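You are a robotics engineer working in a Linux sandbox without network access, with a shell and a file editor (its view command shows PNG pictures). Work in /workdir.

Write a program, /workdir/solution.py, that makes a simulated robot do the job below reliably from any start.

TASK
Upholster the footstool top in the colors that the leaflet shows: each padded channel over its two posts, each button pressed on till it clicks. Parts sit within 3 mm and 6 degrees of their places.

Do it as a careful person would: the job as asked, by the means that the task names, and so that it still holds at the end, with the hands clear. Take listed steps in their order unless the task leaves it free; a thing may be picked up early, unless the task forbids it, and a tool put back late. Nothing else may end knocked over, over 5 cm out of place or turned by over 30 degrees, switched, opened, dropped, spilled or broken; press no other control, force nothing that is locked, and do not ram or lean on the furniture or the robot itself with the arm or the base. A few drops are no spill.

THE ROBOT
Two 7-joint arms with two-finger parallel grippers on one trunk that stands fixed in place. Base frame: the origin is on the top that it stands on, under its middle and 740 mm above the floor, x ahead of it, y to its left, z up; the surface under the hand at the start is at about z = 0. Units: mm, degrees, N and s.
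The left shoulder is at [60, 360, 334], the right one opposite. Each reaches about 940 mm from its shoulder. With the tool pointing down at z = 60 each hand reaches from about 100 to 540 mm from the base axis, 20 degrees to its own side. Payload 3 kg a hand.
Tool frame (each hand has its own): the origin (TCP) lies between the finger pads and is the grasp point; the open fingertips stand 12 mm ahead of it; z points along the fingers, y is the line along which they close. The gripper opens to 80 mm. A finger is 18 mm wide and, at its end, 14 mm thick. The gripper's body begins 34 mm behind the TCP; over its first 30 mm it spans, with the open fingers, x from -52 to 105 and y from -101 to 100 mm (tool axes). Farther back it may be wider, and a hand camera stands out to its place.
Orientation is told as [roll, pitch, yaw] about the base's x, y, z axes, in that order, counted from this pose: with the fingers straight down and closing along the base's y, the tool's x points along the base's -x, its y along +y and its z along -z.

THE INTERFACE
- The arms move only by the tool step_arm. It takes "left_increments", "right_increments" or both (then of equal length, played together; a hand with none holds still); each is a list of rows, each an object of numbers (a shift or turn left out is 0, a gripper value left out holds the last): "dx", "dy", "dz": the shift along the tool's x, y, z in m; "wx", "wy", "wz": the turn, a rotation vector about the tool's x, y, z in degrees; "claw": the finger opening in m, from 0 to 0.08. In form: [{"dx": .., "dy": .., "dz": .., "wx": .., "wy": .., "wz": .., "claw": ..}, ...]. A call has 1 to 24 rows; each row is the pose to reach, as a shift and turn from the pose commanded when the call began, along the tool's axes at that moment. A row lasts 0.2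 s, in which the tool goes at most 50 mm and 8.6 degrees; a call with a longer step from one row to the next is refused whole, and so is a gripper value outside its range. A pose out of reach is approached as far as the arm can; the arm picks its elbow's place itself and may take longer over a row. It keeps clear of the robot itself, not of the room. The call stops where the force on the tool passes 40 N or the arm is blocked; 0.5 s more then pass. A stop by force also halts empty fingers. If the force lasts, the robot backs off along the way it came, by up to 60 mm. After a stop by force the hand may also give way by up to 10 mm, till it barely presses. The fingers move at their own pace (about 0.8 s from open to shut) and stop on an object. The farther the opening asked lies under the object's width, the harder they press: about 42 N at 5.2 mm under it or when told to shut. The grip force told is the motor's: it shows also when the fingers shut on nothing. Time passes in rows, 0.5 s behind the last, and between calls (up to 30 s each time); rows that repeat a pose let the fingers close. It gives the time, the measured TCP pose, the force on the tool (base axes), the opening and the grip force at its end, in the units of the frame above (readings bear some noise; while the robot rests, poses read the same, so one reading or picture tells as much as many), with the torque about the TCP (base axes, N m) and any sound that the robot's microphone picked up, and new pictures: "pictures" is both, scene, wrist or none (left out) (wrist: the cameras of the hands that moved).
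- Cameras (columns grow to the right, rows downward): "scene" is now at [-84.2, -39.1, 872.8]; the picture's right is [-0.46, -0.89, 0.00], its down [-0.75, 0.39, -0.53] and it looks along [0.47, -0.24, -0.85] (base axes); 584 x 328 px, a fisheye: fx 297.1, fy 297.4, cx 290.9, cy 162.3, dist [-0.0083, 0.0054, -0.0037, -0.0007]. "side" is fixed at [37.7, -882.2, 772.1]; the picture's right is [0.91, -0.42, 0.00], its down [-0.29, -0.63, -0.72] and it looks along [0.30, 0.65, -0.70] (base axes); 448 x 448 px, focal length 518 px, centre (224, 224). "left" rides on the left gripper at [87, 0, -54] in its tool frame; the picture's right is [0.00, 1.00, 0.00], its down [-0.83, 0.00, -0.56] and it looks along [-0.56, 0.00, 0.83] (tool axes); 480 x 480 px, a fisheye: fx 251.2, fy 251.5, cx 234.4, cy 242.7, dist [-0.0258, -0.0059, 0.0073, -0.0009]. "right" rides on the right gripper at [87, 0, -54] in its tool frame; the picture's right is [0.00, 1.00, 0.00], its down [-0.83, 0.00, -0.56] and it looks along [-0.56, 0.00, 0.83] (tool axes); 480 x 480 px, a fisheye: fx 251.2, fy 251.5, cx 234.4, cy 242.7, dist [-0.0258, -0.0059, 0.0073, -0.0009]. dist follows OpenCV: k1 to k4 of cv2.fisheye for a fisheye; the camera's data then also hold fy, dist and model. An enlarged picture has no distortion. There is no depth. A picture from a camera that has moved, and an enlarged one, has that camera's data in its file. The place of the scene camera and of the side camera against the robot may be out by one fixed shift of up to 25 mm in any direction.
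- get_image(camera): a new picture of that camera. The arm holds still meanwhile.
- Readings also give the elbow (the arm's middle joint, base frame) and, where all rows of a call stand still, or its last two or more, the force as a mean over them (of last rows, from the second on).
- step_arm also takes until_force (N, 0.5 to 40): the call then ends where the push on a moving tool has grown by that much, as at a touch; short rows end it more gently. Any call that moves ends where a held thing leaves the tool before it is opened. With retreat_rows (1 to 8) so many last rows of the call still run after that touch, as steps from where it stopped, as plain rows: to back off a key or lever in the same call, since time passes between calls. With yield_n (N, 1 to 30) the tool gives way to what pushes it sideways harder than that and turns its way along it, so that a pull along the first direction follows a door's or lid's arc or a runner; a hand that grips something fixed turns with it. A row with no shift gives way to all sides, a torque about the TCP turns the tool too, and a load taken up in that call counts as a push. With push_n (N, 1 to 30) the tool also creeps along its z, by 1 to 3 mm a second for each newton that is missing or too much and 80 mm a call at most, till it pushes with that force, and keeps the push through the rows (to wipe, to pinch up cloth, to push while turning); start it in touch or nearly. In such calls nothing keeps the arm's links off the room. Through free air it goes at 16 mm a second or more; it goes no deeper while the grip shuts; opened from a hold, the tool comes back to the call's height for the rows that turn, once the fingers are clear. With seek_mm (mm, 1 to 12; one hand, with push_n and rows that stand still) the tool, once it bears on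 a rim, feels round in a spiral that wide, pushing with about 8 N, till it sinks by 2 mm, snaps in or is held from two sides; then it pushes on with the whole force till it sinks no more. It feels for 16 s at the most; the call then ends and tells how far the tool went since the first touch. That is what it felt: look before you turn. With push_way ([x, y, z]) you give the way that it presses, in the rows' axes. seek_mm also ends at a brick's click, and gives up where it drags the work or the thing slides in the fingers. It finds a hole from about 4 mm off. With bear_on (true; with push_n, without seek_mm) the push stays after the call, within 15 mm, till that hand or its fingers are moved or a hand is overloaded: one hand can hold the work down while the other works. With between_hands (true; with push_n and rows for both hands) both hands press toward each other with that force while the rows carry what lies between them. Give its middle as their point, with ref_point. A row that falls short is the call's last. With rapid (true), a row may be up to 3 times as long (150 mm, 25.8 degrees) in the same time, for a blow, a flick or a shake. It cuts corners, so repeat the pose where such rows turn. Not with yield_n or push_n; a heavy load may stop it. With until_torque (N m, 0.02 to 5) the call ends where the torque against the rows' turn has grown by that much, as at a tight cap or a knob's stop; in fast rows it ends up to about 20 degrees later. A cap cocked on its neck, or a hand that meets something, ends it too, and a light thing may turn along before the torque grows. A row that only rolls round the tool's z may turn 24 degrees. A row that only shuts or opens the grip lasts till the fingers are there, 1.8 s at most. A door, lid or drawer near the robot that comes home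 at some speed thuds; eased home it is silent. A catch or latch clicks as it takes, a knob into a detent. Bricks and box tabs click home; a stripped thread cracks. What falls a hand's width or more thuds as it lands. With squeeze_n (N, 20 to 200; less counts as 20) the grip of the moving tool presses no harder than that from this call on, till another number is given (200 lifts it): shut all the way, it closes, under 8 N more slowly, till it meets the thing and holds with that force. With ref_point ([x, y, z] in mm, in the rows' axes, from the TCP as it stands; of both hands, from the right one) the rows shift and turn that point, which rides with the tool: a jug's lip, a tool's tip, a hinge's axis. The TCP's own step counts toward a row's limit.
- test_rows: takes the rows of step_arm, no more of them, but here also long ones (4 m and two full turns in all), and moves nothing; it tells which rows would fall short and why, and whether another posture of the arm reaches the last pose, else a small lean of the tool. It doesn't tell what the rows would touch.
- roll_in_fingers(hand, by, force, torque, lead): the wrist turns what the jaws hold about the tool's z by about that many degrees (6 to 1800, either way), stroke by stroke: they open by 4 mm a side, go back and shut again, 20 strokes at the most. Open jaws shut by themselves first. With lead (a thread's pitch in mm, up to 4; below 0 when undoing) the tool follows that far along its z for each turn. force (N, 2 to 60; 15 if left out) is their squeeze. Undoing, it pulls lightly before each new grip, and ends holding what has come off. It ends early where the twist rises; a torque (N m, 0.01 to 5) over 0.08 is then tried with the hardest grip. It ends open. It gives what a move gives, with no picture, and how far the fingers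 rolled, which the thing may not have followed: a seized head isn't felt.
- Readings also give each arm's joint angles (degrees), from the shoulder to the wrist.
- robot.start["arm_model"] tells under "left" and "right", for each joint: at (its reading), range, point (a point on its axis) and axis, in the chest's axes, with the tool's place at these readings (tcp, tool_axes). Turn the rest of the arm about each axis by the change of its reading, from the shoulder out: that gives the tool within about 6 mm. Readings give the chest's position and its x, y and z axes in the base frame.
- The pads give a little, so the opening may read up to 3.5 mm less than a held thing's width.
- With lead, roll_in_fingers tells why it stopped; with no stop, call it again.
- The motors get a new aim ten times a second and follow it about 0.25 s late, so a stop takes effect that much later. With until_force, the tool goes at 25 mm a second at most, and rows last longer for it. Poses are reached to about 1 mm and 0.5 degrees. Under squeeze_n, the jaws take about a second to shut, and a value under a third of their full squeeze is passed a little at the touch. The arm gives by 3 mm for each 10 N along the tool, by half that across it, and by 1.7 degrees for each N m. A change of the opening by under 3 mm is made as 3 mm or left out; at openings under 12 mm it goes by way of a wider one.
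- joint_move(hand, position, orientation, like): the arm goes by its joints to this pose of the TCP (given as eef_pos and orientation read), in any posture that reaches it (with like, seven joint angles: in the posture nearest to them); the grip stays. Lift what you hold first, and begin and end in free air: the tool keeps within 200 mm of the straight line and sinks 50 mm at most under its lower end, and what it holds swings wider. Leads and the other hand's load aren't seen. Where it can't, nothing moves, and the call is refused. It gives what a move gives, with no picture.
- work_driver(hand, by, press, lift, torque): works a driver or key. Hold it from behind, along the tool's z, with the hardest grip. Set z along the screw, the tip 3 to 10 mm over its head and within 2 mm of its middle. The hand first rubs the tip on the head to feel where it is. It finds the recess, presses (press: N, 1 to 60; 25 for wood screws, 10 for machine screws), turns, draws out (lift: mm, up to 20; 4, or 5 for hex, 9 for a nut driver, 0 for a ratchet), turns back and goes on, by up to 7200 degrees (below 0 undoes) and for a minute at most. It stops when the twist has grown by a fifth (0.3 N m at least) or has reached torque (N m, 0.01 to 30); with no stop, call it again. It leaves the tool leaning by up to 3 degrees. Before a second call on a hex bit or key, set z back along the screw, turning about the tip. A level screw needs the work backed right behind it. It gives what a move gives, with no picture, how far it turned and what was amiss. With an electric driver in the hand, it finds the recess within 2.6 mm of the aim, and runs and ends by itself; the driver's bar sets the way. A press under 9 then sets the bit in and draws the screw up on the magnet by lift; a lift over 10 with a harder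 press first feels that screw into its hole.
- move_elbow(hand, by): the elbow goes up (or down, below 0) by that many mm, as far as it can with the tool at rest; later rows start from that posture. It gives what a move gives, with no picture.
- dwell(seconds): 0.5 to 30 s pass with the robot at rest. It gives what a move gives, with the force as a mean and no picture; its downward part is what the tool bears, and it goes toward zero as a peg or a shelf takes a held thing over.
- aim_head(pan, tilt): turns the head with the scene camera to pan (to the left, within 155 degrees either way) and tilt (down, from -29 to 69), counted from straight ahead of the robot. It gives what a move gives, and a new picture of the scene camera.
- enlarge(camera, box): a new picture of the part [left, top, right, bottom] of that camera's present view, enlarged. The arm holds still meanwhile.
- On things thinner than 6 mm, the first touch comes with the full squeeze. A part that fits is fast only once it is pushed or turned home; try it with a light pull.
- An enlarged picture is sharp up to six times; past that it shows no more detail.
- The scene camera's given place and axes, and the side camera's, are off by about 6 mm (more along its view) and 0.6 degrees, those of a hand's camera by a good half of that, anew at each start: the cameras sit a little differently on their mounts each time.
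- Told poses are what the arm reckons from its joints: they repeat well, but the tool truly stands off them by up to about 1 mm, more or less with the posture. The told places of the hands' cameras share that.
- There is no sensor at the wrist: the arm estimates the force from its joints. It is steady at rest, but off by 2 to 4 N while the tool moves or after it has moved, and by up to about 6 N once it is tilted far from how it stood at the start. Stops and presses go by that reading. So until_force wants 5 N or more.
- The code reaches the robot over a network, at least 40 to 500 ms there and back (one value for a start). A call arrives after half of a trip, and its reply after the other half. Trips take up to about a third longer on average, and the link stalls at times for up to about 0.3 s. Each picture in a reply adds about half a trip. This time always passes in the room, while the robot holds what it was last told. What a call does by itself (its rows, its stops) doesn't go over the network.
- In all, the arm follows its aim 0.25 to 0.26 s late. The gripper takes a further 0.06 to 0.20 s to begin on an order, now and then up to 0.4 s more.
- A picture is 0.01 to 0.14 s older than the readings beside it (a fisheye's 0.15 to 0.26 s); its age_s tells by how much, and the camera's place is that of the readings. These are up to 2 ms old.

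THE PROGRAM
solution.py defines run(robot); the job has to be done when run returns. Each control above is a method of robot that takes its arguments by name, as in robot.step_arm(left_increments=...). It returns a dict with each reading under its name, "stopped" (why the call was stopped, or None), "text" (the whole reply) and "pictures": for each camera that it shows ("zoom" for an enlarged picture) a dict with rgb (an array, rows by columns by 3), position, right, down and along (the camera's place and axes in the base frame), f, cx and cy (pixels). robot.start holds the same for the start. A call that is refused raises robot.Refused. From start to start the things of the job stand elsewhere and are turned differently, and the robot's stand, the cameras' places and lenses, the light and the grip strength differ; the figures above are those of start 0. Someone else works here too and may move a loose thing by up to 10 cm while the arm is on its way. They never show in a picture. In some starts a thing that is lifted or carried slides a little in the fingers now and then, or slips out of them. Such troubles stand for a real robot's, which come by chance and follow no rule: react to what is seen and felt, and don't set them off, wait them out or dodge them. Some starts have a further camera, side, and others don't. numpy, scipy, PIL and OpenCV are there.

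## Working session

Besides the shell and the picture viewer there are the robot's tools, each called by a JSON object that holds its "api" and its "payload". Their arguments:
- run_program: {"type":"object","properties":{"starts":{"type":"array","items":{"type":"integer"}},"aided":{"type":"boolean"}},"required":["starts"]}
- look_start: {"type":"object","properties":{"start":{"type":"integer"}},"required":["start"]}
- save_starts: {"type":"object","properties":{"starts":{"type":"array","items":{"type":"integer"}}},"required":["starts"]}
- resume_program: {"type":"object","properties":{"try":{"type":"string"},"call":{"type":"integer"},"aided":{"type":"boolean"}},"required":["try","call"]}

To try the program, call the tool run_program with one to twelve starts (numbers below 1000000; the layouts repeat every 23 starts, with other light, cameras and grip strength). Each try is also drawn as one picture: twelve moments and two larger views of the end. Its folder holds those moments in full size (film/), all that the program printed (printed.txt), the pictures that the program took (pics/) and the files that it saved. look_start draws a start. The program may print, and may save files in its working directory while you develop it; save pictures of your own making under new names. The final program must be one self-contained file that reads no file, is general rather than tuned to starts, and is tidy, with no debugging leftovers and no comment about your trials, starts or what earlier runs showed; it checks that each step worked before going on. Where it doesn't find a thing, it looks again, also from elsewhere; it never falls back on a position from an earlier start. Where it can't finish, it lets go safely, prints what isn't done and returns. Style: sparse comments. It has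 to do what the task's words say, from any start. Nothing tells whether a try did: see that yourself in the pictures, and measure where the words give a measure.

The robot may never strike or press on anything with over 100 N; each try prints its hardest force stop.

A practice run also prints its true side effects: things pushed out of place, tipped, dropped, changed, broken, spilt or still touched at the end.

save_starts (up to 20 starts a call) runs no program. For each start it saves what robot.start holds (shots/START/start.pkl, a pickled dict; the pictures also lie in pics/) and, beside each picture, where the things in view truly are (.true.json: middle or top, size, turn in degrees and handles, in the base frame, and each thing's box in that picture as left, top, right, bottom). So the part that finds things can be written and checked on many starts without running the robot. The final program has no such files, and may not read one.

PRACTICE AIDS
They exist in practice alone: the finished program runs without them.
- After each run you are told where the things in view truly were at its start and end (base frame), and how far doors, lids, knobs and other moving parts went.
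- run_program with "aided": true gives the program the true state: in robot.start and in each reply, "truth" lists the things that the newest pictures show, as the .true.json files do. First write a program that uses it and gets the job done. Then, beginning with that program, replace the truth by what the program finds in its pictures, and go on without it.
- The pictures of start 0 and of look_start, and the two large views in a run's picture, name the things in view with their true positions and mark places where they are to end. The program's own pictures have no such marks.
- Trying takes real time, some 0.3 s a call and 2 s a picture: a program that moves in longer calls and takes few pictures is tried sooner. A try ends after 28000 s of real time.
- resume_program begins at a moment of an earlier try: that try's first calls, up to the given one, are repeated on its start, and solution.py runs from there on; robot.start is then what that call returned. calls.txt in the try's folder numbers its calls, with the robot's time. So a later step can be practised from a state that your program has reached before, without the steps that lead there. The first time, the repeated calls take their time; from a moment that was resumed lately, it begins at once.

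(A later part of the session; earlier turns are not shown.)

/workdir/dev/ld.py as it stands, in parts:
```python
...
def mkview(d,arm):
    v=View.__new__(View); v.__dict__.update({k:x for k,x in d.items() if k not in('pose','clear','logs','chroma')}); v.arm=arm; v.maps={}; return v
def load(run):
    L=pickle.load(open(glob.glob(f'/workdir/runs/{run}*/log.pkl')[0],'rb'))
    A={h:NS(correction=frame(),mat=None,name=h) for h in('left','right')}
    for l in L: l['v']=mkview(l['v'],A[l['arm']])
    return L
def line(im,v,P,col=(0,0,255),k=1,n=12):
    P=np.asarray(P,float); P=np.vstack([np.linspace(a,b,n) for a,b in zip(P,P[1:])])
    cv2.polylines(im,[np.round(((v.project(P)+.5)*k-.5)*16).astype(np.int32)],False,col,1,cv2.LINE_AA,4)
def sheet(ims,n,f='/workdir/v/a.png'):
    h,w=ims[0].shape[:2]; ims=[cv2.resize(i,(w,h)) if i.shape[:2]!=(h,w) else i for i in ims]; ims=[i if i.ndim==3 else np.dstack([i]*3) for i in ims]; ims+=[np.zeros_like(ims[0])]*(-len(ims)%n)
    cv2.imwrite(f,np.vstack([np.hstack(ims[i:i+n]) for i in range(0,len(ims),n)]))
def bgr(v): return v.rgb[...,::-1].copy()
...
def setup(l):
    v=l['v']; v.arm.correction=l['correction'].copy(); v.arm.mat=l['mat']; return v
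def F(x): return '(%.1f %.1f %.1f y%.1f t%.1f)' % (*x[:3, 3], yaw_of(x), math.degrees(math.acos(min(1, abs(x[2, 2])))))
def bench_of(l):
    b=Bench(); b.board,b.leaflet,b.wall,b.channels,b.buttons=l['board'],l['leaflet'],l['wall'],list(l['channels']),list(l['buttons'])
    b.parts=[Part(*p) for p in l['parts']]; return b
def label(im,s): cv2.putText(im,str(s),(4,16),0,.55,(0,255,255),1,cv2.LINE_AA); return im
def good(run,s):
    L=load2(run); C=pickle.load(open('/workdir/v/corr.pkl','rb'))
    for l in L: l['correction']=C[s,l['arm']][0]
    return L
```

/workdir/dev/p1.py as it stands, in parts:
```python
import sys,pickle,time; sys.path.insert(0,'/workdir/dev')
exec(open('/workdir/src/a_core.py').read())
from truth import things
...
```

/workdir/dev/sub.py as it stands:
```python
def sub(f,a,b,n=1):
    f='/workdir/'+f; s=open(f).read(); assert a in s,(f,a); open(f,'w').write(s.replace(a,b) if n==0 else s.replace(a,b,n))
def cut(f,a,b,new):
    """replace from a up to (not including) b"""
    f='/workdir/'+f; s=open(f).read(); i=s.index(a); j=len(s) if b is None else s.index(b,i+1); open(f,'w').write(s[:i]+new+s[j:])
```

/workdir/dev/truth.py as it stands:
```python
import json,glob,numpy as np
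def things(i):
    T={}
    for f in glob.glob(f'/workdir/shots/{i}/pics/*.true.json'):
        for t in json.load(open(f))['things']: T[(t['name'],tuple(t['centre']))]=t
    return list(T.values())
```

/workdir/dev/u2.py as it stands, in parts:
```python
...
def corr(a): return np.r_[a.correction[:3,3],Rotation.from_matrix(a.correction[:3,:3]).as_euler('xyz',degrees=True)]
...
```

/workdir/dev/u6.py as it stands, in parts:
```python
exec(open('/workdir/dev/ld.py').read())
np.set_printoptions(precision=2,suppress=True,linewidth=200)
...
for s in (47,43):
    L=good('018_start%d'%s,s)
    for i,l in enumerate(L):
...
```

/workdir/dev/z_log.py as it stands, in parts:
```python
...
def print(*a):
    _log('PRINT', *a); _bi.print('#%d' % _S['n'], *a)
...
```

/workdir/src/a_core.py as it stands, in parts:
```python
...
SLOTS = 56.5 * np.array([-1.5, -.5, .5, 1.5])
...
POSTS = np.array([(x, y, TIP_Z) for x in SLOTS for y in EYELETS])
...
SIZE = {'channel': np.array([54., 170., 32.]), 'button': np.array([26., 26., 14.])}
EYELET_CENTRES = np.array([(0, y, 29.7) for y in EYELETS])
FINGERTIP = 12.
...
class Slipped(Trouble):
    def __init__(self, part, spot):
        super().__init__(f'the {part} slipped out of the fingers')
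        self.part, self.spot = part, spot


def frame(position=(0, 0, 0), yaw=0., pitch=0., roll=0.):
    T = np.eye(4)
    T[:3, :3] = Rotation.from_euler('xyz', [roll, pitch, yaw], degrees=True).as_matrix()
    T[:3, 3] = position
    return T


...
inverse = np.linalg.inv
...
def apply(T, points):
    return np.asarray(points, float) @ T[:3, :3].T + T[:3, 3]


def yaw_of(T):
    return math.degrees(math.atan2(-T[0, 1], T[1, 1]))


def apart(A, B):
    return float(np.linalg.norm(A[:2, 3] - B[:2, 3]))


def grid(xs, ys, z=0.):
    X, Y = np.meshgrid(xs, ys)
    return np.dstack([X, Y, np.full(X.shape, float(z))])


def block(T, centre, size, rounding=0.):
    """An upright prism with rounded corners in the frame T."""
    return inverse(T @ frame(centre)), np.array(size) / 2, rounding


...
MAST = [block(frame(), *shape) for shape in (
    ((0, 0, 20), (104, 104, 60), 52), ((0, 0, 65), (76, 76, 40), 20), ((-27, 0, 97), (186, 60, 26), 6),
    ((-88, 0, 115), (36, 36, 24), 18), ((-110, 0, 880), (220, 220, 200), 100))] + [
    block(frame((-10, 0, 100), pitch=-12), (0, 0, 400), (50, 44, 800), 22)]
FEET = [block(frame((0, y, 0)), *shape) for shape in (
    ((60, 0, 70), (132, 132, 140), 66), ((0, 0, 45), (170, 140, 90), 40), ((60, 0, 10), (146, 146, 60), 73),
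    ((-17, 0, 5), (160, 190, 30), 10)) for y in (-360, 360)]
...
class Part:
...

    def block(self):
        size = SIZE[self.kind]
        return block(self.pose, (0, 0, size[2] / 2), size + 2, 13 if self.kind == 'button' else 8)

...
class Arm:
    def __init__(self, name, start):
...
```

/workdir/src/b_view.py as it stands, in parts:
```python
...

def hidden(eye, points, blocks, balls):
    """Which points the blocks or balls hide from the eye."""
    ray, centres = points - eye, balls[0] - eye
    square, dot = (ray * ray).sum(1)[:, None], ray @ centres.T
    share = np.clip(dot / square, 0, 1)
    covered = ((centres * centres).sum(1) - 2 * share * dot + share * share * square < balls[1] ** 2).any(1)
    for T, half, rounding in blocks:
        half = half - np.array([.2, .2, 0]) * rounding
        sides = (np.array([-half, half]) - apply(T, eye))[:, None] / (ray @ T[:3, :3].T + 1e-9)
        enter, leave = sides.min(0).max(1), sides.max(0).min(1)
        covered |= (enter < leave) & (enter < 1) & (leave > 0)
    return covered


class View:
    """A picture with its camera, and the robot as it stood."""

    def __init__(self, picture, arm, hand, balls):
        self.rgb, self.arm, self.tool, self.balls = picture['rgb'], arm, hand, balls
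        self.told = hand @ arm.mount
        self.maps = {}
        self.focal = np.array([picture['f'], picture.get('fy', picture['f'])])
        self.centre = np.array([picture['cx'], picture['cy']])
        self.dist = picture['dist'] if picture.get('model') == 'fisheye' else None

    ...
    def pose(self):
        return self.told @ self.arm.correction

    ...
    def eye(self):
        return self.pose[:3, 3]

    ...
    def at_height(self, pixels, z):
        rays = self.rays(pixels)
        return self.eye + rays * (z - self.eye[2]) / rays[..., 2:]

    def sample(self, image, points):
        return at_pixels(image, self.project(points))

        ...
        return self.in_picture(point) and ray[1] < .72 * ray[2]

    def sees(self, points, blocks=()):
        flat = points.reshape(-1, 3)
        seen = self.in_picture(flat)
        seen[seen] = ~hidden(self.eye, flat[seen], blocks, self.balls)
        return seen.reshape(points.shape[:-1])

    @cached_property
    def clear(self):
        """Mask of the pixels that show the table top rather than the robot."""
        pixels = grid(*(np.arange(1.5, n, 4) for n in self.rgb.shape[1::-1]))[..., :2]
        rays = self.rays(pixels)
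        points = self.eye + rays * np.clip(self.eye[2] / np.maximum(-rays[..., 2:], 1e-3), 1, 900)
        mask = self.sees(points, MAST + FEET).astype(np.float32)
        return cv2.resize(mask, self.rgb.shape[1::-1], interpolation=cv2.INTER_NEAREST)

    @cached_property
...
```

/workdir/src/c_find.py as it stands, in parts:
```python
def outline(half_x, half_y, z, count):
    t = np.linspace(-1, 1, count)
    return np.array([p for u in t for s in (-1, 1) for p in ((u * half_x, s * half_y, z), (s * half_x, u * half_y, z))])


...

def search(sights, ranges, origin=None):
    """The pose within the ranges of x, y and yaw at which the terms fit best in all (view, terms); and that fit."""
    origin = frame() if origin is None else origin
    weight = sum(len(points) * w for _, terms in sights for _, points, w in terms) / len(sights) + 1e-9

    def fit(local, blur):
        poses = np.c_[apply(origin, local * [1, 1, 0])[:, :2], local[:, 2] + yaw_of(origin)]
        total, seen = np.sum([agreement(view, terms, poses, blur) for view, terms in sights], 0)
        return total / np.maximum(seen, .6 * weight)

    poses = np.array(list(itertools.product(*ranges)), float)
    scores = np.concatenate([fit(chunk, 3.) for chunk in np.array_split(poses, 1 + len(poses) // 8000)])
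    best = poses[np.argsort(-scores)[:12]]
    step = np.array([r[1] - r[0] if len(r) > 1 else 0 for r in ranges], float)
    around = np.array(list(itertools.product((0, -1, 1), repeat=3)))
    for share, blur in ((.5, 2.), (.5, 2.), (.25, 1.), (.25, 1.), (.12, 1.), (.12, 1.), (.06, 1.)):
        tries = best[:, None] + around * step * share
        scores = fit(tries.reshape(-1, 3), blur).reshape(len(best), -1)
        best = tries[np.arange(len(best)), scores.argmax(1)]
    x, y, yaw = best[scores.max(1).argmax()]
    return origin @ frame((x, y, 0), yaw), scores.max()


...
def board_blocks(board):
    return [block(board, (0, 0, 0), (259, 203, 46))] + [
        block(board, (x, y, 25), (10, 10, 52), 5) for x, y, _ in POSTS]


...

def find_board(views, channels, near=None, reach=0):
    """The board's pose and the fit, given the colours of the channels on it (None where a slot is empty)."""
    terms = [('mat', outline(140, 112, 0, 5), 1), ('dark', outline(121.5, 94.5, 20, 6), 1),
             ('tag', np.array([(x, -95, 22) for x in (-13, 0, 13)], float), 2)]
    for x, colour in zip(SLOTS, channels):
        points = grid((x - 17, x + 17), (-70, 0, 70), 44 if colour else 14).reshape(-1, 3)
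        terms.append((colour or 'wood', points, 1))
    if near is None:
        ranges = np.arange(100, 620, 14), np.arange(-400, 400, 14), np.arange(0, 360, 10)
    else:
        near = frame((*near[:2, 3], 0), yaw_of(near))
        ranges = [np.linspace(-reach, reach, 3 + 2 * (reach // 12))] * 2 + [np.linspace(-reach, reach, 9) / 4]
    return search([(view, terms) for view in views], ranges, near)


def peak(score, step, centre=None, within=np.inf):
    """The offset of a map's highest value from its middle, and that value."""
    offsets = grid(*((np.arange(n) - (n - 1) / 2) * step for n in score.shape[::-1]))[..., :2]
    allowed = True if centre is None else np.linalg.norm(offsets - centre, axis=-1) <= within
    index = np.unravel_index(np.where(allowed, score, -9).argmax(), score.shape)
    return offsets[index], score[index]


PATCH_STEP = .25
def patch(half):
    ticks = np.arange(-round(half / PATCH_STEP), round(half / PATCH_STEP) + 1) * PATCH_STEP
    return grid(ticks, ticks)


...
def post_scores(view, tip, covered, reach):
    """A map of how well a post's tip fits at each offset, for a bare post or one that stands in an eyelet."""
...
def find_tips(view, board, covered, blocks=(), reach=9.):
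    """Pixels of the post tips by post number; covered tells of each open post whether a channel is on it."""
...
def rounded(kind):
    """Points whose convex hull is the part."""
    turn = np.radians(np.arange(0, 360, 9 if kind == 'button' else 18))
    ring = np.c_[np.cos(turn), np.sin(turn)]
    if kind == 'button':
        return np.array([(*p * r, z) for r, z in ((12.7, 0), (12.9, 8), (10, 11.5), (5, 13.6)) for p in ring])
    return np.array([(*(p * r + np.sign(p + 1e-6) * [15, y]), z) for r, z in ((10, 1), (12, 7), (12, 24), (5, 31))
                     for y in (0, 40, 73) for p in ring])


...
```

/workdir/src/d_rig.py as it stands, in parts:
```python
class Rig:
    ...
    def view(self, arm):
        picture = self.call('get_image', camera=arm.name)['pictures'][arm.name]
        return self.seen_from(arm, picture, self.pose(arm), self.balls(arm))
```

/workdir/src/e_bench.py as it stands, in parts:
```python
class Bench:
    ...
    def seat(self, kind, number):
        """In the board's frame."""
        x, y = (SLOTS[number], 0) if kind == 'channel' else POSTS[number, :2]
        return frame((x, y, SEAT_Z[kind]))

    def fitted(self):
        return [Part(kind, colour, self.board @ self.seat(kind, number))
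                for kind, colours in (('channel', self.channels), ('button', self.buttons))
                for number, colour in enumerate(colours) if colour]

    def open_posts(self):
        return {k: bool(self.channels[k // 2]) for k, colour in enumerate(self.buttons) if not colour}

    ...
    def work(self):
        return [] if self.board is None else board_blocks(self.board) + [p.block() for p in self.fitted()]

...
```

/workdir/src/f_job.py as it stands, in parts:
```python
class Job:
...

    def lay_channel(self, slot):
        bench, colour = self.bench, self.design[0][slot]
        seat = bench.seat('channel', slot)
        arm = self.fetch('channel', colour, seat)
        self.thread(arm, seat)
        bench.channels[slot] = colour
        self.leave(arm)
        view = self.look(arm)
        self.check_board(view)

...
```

```bash
cd /workdir; export OMP_NUM_THREADS=1 OPENBLAS_NUM_THREADS=1
python3 - <<'EOF'
import sys; sys.path.insert(0,'dev')
from sub import *
sub('src/c_find.py',"((12.7, 0), (12.9, 8), (10, 11.5), (5, 13.6))","((12.5, 2.6), (12.9, 10.1), (9.4, 13.9))")
sub('src/a_core.py',"(0, y, 29.7)","(0, y, 29.1)")
sub('src/b_view.py','''    def __init__(self, picture, arm, hand, balls):
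        self.rgb, self.arm, self.tool, self.balls = picture['rgb'], arm, hand, balls
''','''    def __init__(self, picture, arm, hand, balls):
        self.rgb, self.arm, self.tool, self.balls = picture['rgb'], arm, hand, balls
        self.load = [replace(arm.held, pose=hand @ arm.held.pose).block()] if arm.held else []
''')
sub('src/b_view.py',"~hidden(self.eye, flat[seen], blocks, self.balls)","~hidden(self.eye, flat[seen], [*blocks, *self.load], self.balls)")
cut('src/b_view.py','''    @cached_property
    def clear(self):''','''    @cached_property
    def logs''','''    def beside(self, blocks):
        """Mask of the pixels that show the table top rather than the robot or the blocks."""
        pixels = grid(*(np.arange(1, n, 3) for n in self.rgb.shape[1::-1]))[..., :2]
        rays = self.rays(pixels)
        points = self.eye + rays * np.clip(self.eye[2] / np.maximum(-rays[..., 2:], 1e-3), 1, 900)
        mask = self.sees(points, blocks).astype(np.float32)
        return cv2.resize(mask, self.rgb.shape[1::-1], interpolation=cv2.INTER_NEAREST)

    @cached_property
    def clear(self):
        return self.beside(MAST + FEET)

''')
cut('src/c_find.py','def search(','''    def fit(local''','''def search(sights, ranges, origin=None, least=.6):
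    """The pose within the ranges of x, y and yaw at which the terms fit best in all (view, terms); and that fit.

    A pose loses if less than the least share of the terms is in view."""
    origin = frame() if origin is None else origin
    weight = sum(len(points) * w for _, terms in sights for _, points, w in terms) / len(sights) + 1e-9

''')
sub('src/c_find.py',"total / np.maximum(seen, .6 * weight)","total / np.maximum(seen, least * weight)")
cut('src/c_find.py','def find_board(','def peak(','''def board_terms(fitted):
    """What the board shows with these parts on it, all in its own frame."""
    terms = [('mat', outline(137, 109, 0, 7), 1), ('dark', outline(121.5, 94.5, 20, 7), 1),
             ('tag', np.array([(x, -95, 22) for x in (-13, 0, 13)], float), 2)]
    for x in SLOTS:
        channel = next((p for p in fitted if p.kind == 'channel' and abs(p.pose[0, 3] - x) < 1), None)
        points = grid((x - 19, x + 19), (-74, -25, 25, 74), 43 if channel else 14).reshape(-1, 3)
        terms.append((channel.colour if channel else 'wood', points, 1))
    return terms + [(p.colour, apply(p.pose, outline(6, 6, 12, 2)[:4]), .5) for p in fitted if p.kind == 'button']


def find_board(views, fitted=(), near=None, reach=0):
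    """The board's pose and how well it fits."""
    terms = board_terms(fitted)
    if near is None:
        ranges = np.arange(100, 620, 14), np.arange(-400, 400, 14), np.arange(0, 360, 10)
        return search([(view, terms) for view in views], ranges)
    near = frame((*near[:2, 3], 0), yaw_of(near))
    solid = [block(frame(), (0, 0, 0), (250, 194, 36))] + [
        block(p.pose, (0, 0, 14), (48, 164, 28)) for p in fitted if p.kind == 'channel']
    eyes = [apply(inverse(near), view.eye) for view in views]
    sights = [(view, [(name, points[~blocked(eye, points, solid[name == 'wood':])], weight)
                      for name, points, weight in terms]) for view, eye in zip(views, eyes)]
    ranges = [np.linspace(-reach, reach, 3 + 2 * (reach // 10))] * 2 + [np.linspace(-reach, reach, 11) / 4]
    return search(sights, ranges, near, .3)


''')
cut('src/b_view.py','def hidden(','class View','''def blocked(eye, points, blocks):
    """Which points the blocks hide from the eye."""
    covered = np.zeros(len(points), bool)
    for T, half, rounding in blocks:
        half = half - np.array([.2, .2, 0]) * rounding
        sides = (np.array([-half, half]) - apply(T, eye))[:, None] / ((points - eye) @ T[:3, :3].T + 1e-9)
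        enter, leave = sides.min(0).max(1), sides.max(0).min(1)
        covered |= (enter < leave) & (enter < 1) & (leave > 0)
    return covered


def behind_balls(eye, points, centres, radii):
    ray, centres = (points - eye).astype(np.float32), (centres - eye).astype(np.float32)
    square, dot = (ray * ray).sum(1)[:, None], ray @ centres.T
    share = np.clip(dot / square, 0, 1)
    return ((centres * centres).sum(1) - 2 * share * dot + share * share * square < radii ** 2).any(1)


''')
sub('src/b_view.py',"        seen[seen] = ~hidden(self.eye, flat[seen], [*blocks, *self.load], self.balls)\n","        seen[seen] = ~blocked(self.eye, flat[seen], [*blocks, *self.load])\n        seen[seen] = ~behind_balls(self.eye, flat[seen], *self.balls)\n")
cut('src/e_bench.py','    def fitted(self):','    def open_posts','''    def fitted(self):
        """In the board's frame."""
        return [Part(kind, colour, self.seat(kind, number))
                for kind, colours in (('channel', self.channels), ('button', self.buttons))
                for number, colour in enumerate(colours) if colour]

''')
sub('src/e_bench.py',"board_blocks(self.board) + [p.block() for p in self.fitted()]","board_blocks(self.board) + [p.block(self.board) for p in self.fitted()]")
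sub('src/a_core.py','''    def block(self):
        size = SIZE[self.kind]
        return block(self.pose,''','''    def block(self, base=np.eye(4)):
        size = SIZE[self.kind]
        return block(base @ self.pose,''')
sub('src/b_view.py',"[replace(arm.held, pose=hand @ arm.held.pose).block()]","[arm.held.block(hand)]")
sub('dev/ld.py',"        l['v']=mkview(l['v'],A[l['arm']])\n    return L\ndef setup","        l['v']=mkview(l['v'],A[l['arm']])\n        if not hasattr(l['v'],'load'): l['v'].load=[Part(*l['held']).block(l['v'].tool)] if l['held'] else []\n    return L\ndef setup")
sub('dev/ld.py',"v.arm=arm; v.maps={}; return v","v.arm=arm; v.maps={}; return v\nView.load=[]\n")
sub('dev/ld.py',"if not hasattr(l['v'],'load')","if 'load' not in l['v'].__dict__")
EOF
cat > dev/u7.py <<'EOF'
exec(open('/workdir/dev/ld.py').read())
np.set_printoptions(precision=1,suppress=True,linewidth=200)
C=pickle.load(open('v/corr.pkl','rb'))
for s,last in ((47,171),(43,160)):
    L=good('018_start%d'%s,s)
    for i,l in enumerate(L[:last]):
        if l['board'] is None or not('thread' in l['tag'] or l['tag'] in('lay_channel',)): continue
        v=setup(l); b=bench_of(l); T=C[s,l['arm']][1]; t0=time.time()
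        p,m=find_board([v],b.fitted(),T,4); q,n=find_board([v],b.fitted(),T,120)
        tips=find_tips(v,T,b.open_posts())
        E={k:(apply(inverse(T),v.at_height(px,50))-POSTS[k])[:2].round(1).tolist() for k,px in tips.items()}
        print(s,i,l['arm'][0],(l['held'] or '--')[0][0],'%.2f'%m,F(inverse(T)@p)[:-6].replace(' 0.0 y',' y'),'%.2f'%n,F(inverse(T)@q)[:-6].replace(' 0.0 y',' y') if apart(p,q)>4 else '',*['%d:%.1f,%.1f'%(k,*e) for k,e in E.items()])
EOF
python3 dev/u7.py
```

```text
47 13 r c 0.92 (1.2 0.0 y-0.1 0.92  4:-0.5,-0.1 5:-0.3,-0.9
47 14 r c 0.94 (0.0 -0.2 y-1.2 0.94  4:-0.2,-0.1
47 15 r c 0.93 (-0.2 -0.5 y-1.3 0.93  4:-0.5,-0.1
47 16 r c 0.94 (0.5 1.5 y-1.2 0.94  4:0.2,0.3
47 17 r - 0.91 (3.0 0.5 y0.5 0.91  0:0.4,0.4 1:0.2,0.3 2:0.6,0.7 3:0.3,-0.2 4:0.1,0.5 5:0.2,0.1
47 21 r c 0.80 (-4.0 3.0 y0.8 0.80  6:-0.1,0.2 7:0.1,-0.2
47 22 r c 0.91 (1.0 2.0 y-0.3 0.91  0:0.2,0.1 6:-0.7,-0.2
47 23 r c 0.91 (1.2 0.0 y-0.8 0.91  0:0.2,0.1 6:-0.5,-0.1
47 24 r c 0.92 (1.2 3.8 y-0.5 0.92  0:0.5,0.1 6:-0.2,-0.1
47 25 r c 0.90 (1.8 2.8 y-1.0 0.92  0:0.5,0.1 6:-0.6,0.1
47 26 r - 0.85 (-2.0 2.5 y0.5 0.85  0:0.3,0.6 1:0.2,0.1 2:0.1,0.5 3:0.2,0.1 4:-0.1,0.5 5:-0.1,-0.6 6:-0.4,0.4 7:0.2,0.1
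47 34 l c 0.76 (11.2 -0.5 y0.1 0.76 (8.0 7.5 y-0.0 1:0.2,0.1
47 35 l c 0.80 (-2.0 -1.5 y-1.2 0.80 (3.4 64.6 y-2.6 7:0.7,0.2
47 36 l c 0.81 (-1.5 -2.8 y-0.2 0.87 (-1.2 60.0 y-1.1 2:5.8,-5.9
47 37 l c 0.83 (-1.0 -4.0 y-0.6 0.82  7:0.4,0.4
47 100 l c 0.88 (6.0 6.5 y0.8 0.88  3:0.5,0.1 4:-0.4,-0.4 5:-0.7,-0.2
47 101 l c 0.78 (4.2 -4.2 y0.7 0.82 (12.6 4.0 y-5.2 5:-0.2,-0.1
47 102 l c 0.80 (-0.8 2.7 y-1.4 0.86 (11.0 7.5 y-7.1 4:-0.5,-0.1 5:-0.5,-0.1
47 103 l c 0.78 (-5.3 1.8 y-1.2 0.86 (10.9 8.0 y-7.1 4:-0.3,1.0 5:-0.1,0.2
47 104 l c 0.79 (-4.3 0.8 y-1.3 0.87 (11.0 7.5 y-7.5 4:-0.1,0.5 5:-0.2,-0.1
47 105 l c 0.79 (-0.2 2.0 y-1.4 0.87 (10.9 7.5 y-7.1 4:-0.2,0.7 5:-0.3,0.2
47 106 l c 0.79 (-4.2 1.0 y-1.4 0.86 (12.6 8.1 y-9.7 4:-0.4,0.4 5:-0.3,0.2
47 107 l c 0.79 (-4.8 1.0 y-1.2 0.87 (9.9 7.6 y-7.1 4:-0.3,0.2 5:-0.5,-0.1
47 116 l c 0.86 (7.2 1.0 y-1.4 0.89 (10.3 6.4 y-4.9 3:-0.1,0.2 4:-0.3,0.2 5:-0.5,0.1
47 121 l c 0.86 (4.5 0.0 y0.3 0.86  2:0.2,0.3 3:-0.1,-0.6
47 122 l c 0.83 (5.2 -1.2 y0.1 0.83  2:0.7,0.2 4:-0.9,0.3
47 130 l b 0.86 (2.5 3.5 y0.1 0.86  0:0.2,0.3 1:-0.1,0.2 2:-0.1,1.3 3:-0.3,0.2 4:-0.0,0.0 5:-4.0,-2.4
47 131 l b 0.96 (1.8 1.0 y-1.2 0.98 (2.4 6.8 y-4.6 1:0.0,-0.0 2:-0.3,1.0 3:-0.3,0.2 4:0.3,-0.2
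47 132 l b 0.96 (1.2 0.8 y-1.1 0.99 (2.4 7.5 y-4.2 1:0.1,-0.2 2:-0.3,1.0 3:-0.2,-0.1 4:0.4,-0.4
47 133 l b 0.96 (2.0 1.0 y-0.8 0.99 (2.3 5.8 y-3.7 1:0.3,-0.2 2:-0.3,1.0 3:-0.2,-0.1 4:0.6,-0.3
47 134 l b 0.96 (1.8 1.2 y-1.2 0.99 (2.9 7.5 y-4.5 1:0.2,0.1 2:-0.0,1.0 3:-0.0,-0.0 4:0.6,-0.3
47 135 l b 0.94 (1.2 1.5 y-1.1 0.99 (2.3 8.1 y-4.9 1:0.0,-0.0 2:-0.3,1.0 3:-0.2,-0.1 4:0.4,-0.4
47 136 l b 0.96 (2.2 0.8 y-0.7 0.96  1:0.6,-0.1 2:-0.0,1.0 3:-0.0,-0.0 4:0.8,-0.0
47 137 l b 0.96 (1.5 1.0 y-1.0 0.99 (2.3 7.5 y-4.1 1:0.3,-0.2 2:-0.1,1.3 3:-0.2,-0.1 4:0.5,-0.1
47 146 l b 0.85 (-1.0 -0.0 y-0.6 0.85  0:0.2,0.1 1:0.2,0.1 2:-0.1,0.2 3:-0.2,-0.3 4:0.1,0.5 5:-1.1,-2.4 7:1.0,0.0
47 147 l b 0.91 (3.5 -0.5 y0.1 0.91  0:-0.1,0.2 2:-0.3,0.2 3:-0.4,-1.4 4:-0.1,0.5
47 148 l b 0.91 (3.5 -0.5 y-0.1 0.91  0:-0.1,0.5 2:-0.3,0.2 4:0.0,0.8
47 156 r b 0.80 (-2.0 0.5 y0.3 0.80  1:0.4,-0.4 2:0.2,0.3 3:0.1,-0.5 5:-1.4,-2.2
47 157 r b 0.88 (2.0 -1.0 y1.2 0.88  1:0.6,-0.1 2:0.2,0.3 3:0.4,-0.4 5:-0.3,-0.6
47 158 r b 0.88 (1.8 -1.0 y1.2 0.88  1:0.8,-0.0 2:0.4,0.4 3:0.4,-0.4 5:-0.5,-0.9
47 162 r b 0.88 (0.2 1.2 y-1.3 0.88  2:0.0,-1.0 4:-0.2,-0.3 5:-0.7,-2.0 6:-0.7,-0.4 7:0.3,-0.2
47 163 r b 0.88 (8.2 -1.0 y-1.2 0.88  2:0.1,-0.5 4:-0.2,-0.3 6:-0.5,-0.1
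47 164 r b 0.86 (0.8 0.8 y-1.4 0.87 (8.7 -1.2 y-1.5 2:-0.1,-0.6 4:-0.1,-0.6 6:-0.4,-0.4
47 168 r b 0.81 (4.2 -2.8 y-0.9 0.81  3:0.3,-1.0 4:0.4,-0.4 5:-0.8,-4.6 7:0.6,-0.3
47 169 r b 0.79 (3.2 -0.2 y1.3 0.87 (2.4 -45.0 y0.8 3:0.3,-1.0 4:0.3,-0.2 5:-0.4,-1.2 7:0.2,-0.7
47 170 r b 0.79 (2.0 0.2 y1.4 0.87 (6.4 -45.0 y3.8 3:0.3,-1.0 4:0.1,-0.2 5:-0.5,-0.9 7:-0.0,-0.8
43 13 l c 0.72 (1.8 -0.2 y0.9 0.71  5:1.0,-0.2 6:0.8,-0.5 7:0.2,0.0
43 14 l c 0.61 (-3.0 2.0 y1.4 0.63  5:1.0,-0.2
43 15 l c 0.61 (1.0 -1.0 y1.1 0.63 (-4.1 1.2 y3.0 5:1.5,-0.2
43 16 l c 0.65 (-3.8 0.5 y1.4 0.66  3:1.0,-0.5 5:1.3,-0.5
43 17 l c 0.62 (-11.2 -0.2 y1.1 0.63  5:1.3,-0.5
43 18 l - 0.76 (-0.2 7.2 y-0.8 0.76  0:-0.3,1.2 1:-0.3,0.5 2:0.2,1.0 3:1.0,-0.5 5:0.8,-0.2 6:0.2,0.3 7:-0.3,0.5
43 22 l c 0.74 (-3.0 -1.2 y-0.5 0.74  6:0.0,-0.5 7:-0.3,0.2
43 23 l c 0.77 (1.8 -2.0 y-0.1 0.76  1:-0.0,0.5 5:2.0,-0.2 6:0.5,0.0 7:0.5,0.3
43 24 l c 0.78 (1.8 -1.2 y0.5 0.78  1:-0.5,-0.0 5:1.0,-0.5 6:0.5,-0.5 7:-0.0,0.3
43 25 l c 0.78 (1.2 -3.0 y-0.4 0.78  1:-0.8,0.2 5:1.0,-0.2 6:-0.0,0.0 7:-0.3,0.2
43 26 l c 0.77 (1.8 -1.5 y0.4 0.77  1:-0.5,0.2 5:2.0,-0.7 6:0.3,-0.2 7:-0.0,0.3
43 27 l - 0.72 (-2.2 -2.2 y0.9 0.72  0:-0.3,1.0 1:-0.3,0.5 2:-0.3,1.2 3:-0.0,0.5 4:0.5,0.0 5:1.5,-0.7 6:1.0,-0.5 7:1.0,0.3
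43 31 r c 0.78 (7.2 1.2 y-1.0 0.78  0:0.3,0.0 1:0.3,-0.7
43 32 r c 0.84 (-2.5 3.5 y1.0 0.87 (0.0 -61.8 y-0.7 0:0.0,-0.0 2:0.0,-0.3 6:0.5,-0.2
43 33 r c 0.83 (-0.5 5.5 y-0.1 0.86 (0.0 -61.8 y-0.4 0:0.3,-0.2 2:0.0,-0.3 6:0.5,-0.2
43 34 r c 0.83 (-2.2 2.5 y1.4 0.87 (0.6 -61.2 y-0.4 0:0.5,-0.5 2:0.3,-0.5 6:0.5,-0.2
43 35 r c 0.85 (-2.2 3.3 y1.3 0.86  0:0.3,-0.2 2:0.0,-0.3 6:0.3,-0.2
43 36 r c 0.81 (-0.2 5.8 y-0.1 0.87 (0.6 -60.6 y0.0 0:0.5,0.0 2:0.5,-0.2 6:0.5,-0.2
43 37 r c 0.82 (-1.0 5.8 y0.1 0.87 (0.6 -61.2 y0.0 0:0.3,-0.2 2:0.3,-0.2 6:0.5,0.0
43 42 r c 0.77 (6.0 -0.2 y-0.3 0.76  0:-0.2,-0.5 1:0.0,-0.8
43 43 r c 0.84 (-2.5 1.8 y1.2 0.85 (-0.6 -62.3 y-0.7 0:-0.2,-0.5 2:0.0,-0.8 6:0.3,-1.0
43 44 r c 0.85 (-2.0 2.2 y1.4 0.85  0:0.3,-0.7 2:0.3,-1.0 6:0.0,-1.0
43 45 r c 0.84 (-2.5 1.8 y1.4 0.88 (0.6 -61.8 y-0.4 0:0.0,-0.8 2:0.0,-0.8 6:0.3,-1.0
43 46 r c 0.86 (-2.2 2.0 y1.3 0.86  0:0.3,-0.7 2:0.0,-1.0 6:0.5,-1.2
43 47 r c 0.82 (-2.2 1.5 y1.4 0.88 (0.6 -61.8 y0.0 0:0.3,-0.7 2:0.3,-1.0 6:0.5,-1.2
43 48 r c 0.84 (-2.5 2.5 y1.4 0.88 (1.1 -62.3 y0.4 0:-0.2,-0.5 2:0.0,-0.8 6:0.3,-1.2
43 53 r c 0.76 (6.0 -1.5 y-0.3 0.76  0:0.0,-1.0 1:0.6,-1.7
43 54 r c 0.85 (-1.5 1.5 y1.3 0.87 (1.1 -62.9 y-0.1 0:0.3,-1.2 2:0.1,-1.5 6:0.6,-2.0
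43 55 r c 0.85 (-2.0 1.0 y1.3 0.86 (-0.0 -63.4 y-0.7 0:0.3,-1.2 2:0.3,-1.7 6:0.3,-2.0
43 56 r c 0.82 (-2.2 1.0 y1.4 0.88 (1.1 -62.3 y-0.4 0:0.3,-1.2 2:0.1,-1.5 6:0.6,-2.0
43 57 r c 0.83 (-2.2 0.8 y1.4 0.84 (0.0 -63.5 y-1.1 0:0.6,-1.5 2:0.1,-1.8 6:0.3,-2.2
43 58 r c 0.82 (-2.2 0.8 y1.4 0.88 (0.0 -62.3 y-0.8 0:0.3,-1.2 2:0.1,-1.5 6:0.6,-2.0
43 59 r c 0.81 (-2.0 1.2 y1.4 0.87 (0.6 -62.9 y-0.4 0:0.6,-1.5 2:0.1,-1.8 6:0.3,-2.2
43 64 r c 0.77 (7.2 -1.3 y-1.1 0.77  0:0.1,-1.7 1:0.6,-2.2
43 65 r c 0.83 (-2.5 0.0 y1.3 0.87 (0.0 -63.5 y-0.7 0:0.1,-2.0 2:-0.2,-2.5 6:-0.1,-3.3
43 66 r c 0.83 (-2.5 0.0 y1.2 0.88 (0.6 -64.1 y-0.4 0:0.1,-2.0 2:-0.2,-2.5 6:0.1,-3.2
43 67 r c 0.85 (-2.0 -0.2 y1.1 0.89 (-0.0 -62.9 y-0.8 0:-0.7,-1.5 2:-0.2,-2.0 6:0.8,-2.7
43 68 r c 0.85 (-1.8 0.2 y1.1 0.87 (0.6 -64.1 y-0.4 0:0.1,-2.0 2:0.1,-2.5 6:0.1,-3.2
43 69 r - 0.80 (0.5 -1.5 y0.3 0.80  0:-0.4,-1.8 1:0.6,-2.2 2:-0.7,-2.3 3:0.4,-3.0 4:-0.6,-3.0 5:-0.1,-3.0 6:-0.1,-3.0 7:0.4,-4.0
43 102 r c 0.84 (7.5 -1.5 y-1.3 0.85  0:0.6,-1.7 2:0.5,-1.0
43 103 r c 0.81 (3.5 3.0 y-0.6 0.81 (5.7 -0.6 y-3.0 4:-0.2,-2.3 5:0.3,-2.2
43 104 r c 0.79 (7.0 2.8 y-0.7 0.81 (3.4 9.8 y-8.6 5:0.6,-2.2 7:0.3,-2.7
43 105 r c 0.78 (3.0 -4.2 y-1.4 0.81  5:0.6,-2.2 7:0.3,-2.7
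43 106 r - 0.47 (3.0 -4.2 y-1.1 0.54 (1.7 79.0 y16.9 2:1.6,-1.7 4:0.3,-2.0 5:0.3,-2.5 6:-0.2,-2.5 7:0.4,-3.0
43 112 l b 0.83 (3.0 -3.8 y-1.1 0.83  0:-0.2,-1.0 1:0.6,-1.5 2:-0.5,-1.3 3:0.3,-2.0 4:-0.4,-2.0 5:0.3,-2.5 6:-0.6,-3.0 7:0.1,-3.0
43 113 l b 0.88 (-1.2 11.2 y-0.7 0.98 (-1.1 70.9 y-0.8 0:-0.2,-0.8 1:0.6,-1.5 2:-0.5,-1.3 3:0.3,-2.2 4:0.6,3.3
43 117 l b 0.77 (-2.8 -1.0 y-1.1 0.77  1:-0.5,-0.8 2:-2.0,-0.8 3:-0.7,-1.3 4:-1.6,-2.8 5:-0.4,-2.8 6:-1.4,-3.8 7:-0.6,-3.3
43 118 l b 0.75 (-6.5 -6.2 y-0.8 0.74  1:-0.7,-0.8 2:-1.7,-1.1 3:-0.7,-1.3
43 119 l b 0.74 (-6.2 -6.5 y-0.6 0.74  1:-0.2,-0.5 2:-1.7,-0.6 3:-0.7,-1.0
43 123 l b 0.82 (6.0 -2.0 y-1.0 0.82  2:-1.4,-1.3 3:-0.2,-2.0 4:-1.7,-2.1 5:-0.7,-2.5 6:-1.6,-3.1 7:-0.6,-3.3
43 124 l b 0.82 (3.8 -3.5 y-0.7 0.82  2:-1.2,-1.5 3:-0.2,-2.0 4:-1.7,-2.3 5:-0.7,-2.5 6:-1.6,-3.1
43 125 l b 0.81 (3.8 -3.5 y-0.2 0.81  2:-1.2,-1.5 3:0.1,-2.3 4:-1.7,-2.3 5:-0.6,-2.8 6:-1.9,-2.8
43 129 l b 0.65 (-1.2 -0.8 y-1.0 0.65  3:-0.2,-1.5 4:-1.4,-2.1 5:-0.4,-2.3 6:-1.6,-3.1 7:-0.4,-3.3
43 130 l b 0.73 (4.8 -6.0 y-0.3 0.73  3:-0.2,-1.5 4:-1.4,-2.1 5:-0.4,-2.3 6:-1.4,-3.1 7:-0.1,-3.8
43 131 l b 0.73 (4.8 -6.2 y-0.4 0.73  3:-0.4,-1.8 4:-1.7,-2.1 5:-0.7,-2.5 6:-1.6,-3.1 7:-0.4,-3.8
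43 132 l b 0.75 (2.5 -1.5 y-1.2 0.75  3:-0.2,-1.5 4:-1.7,-1.6 5:-0.7,-2.0 6:-1.7,-2.6 7:-0.4,-3.3
43 133 l b 0.71 (5.0 -5.5 y-0.6 0.71  3:-0.7,-1.8 4:-1.4,-1.8 5:-0.4,-2.3 6:-1.4,-2.8 7:0.1,-3.5
43 134 l b 0.75 (1.8 -1.0 y-1.4 0.75  3:-0.2,-1.5 4:-1.4,-1.8 5:-0.4,-2.3 6:-1.4,-2.8 7:-0.4,-3.3
43 135 l b 0.74 (4.2 -1.0 y-0.8 0.74  3:-0.4,-1.8 4:-1.4,-1.6 5:-0.4,-2.3 6:-1.7,-2.6 7:-0.1,-3.5
43 140 r b 0.61 (1.0 -4.0 y-1.3 0.63 (2.9 0.6 y-4.1 3:-0.2,-1.3 4:-1.4,-1.5 5:-0.4,-2.0 6:-1.7,-2.3 7:-0.4,-3.3
43 141 r b 0.66 (3.5 -5.2 y-0.0 0.66  3:0.3,-1.0 4:-1.2,-1.3 5:-0.2,-1.8 6:-1.1,-3.3 7:-0.7,-2.8
43 142 r b 0.67 (3.8 -5.5 y-0.1 0.67 (2.9 0.6 y-4.1 3:0.0,-1.2 4:-1.2,-1.5 5:-0.2,-2.0 6:-1.1,-3.3 7:-0.6,-3.0
43 150 r b 0.81 (-1.8 -2.8 y0.3 0.81  4:-1.9,-2.6 5:-0.9,-3.0 6:-2.4,-3.6
43 151 r b 0.88 (-1.8 -3.2 y-0.5 0.88  4:-2.4,-2.3 5:-0.9,-2.8
43 152 r b 0.87 (-1.2 -3.8 y-0.5 0.87  4:-2.2,-2.8 5:-0.9,-3.3
```

```bash
cd /workdir; export OMP_NUM_THREADS=1 OPENBLAS_NUM_THREADS=1
cat > dev/u8.py <<'EOF'
exec(open('/workdir/dev/ld.py').read())
C=pickle.load(open('v/corr.pkl','rb')); ims=[]; n=0; seen=set(); D=[]
for s,last in ((47,171),(43,153)):
    L=good('018_start%d'%s,s)
    for i,l in enumerate(L[:last]):
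        if l['board'] is None or not('thread' in l['tag'] or l['tag'] in('lay_channel',)): continue
        v=setup(l); b=bench_of(l); T=C[s,l['arm']][1]
        if s==43:
            if 40<i<112: continue
            if i>=112: T=T@frame((-1 if i>114 else 0,-2.2,0),-.8)
        for k,cov in b.open_posts().items():
            if s==43 and i>=112 and k>5: continue
            tip=apply(T,POSTS[k]); rim=tip+[(5,0,0),(-5,0,0),(0,5,0),(0,-5,0)]
            if v.sees(rim).all() and np.linalg.norm((tip-v.eye)[:2])<1.8*(v.eye[2]-tip[2]):
                o,sc=peak(post_scores(v,tip,cov,9),PATCH_STEP); n+=1
                key=(s,k,cov,tuple((v.eye/8).round()))
                if (sc<.55 or np.linalg.norm(o)>1.5) and key not in seen:
                    seen.add(key)
                    im=cv2.resize(v.sample(bgr(v),tip+patch(16)),(200,200)); cv2.circle(im,(100,100),17,(0,255,0),1); cv2.circle(im,(100+o*200/32).astype(int),17,(0,0,255),1)
                    ims.append(label(im,'%d/%d %d%s %.2f'%(s,i,k,'c' if cov else 'b',sc)))
print(n,len(ims)); sheet(ims[:54],9)
EOF
python3 dev/u8.py
```

```text
304 35
```

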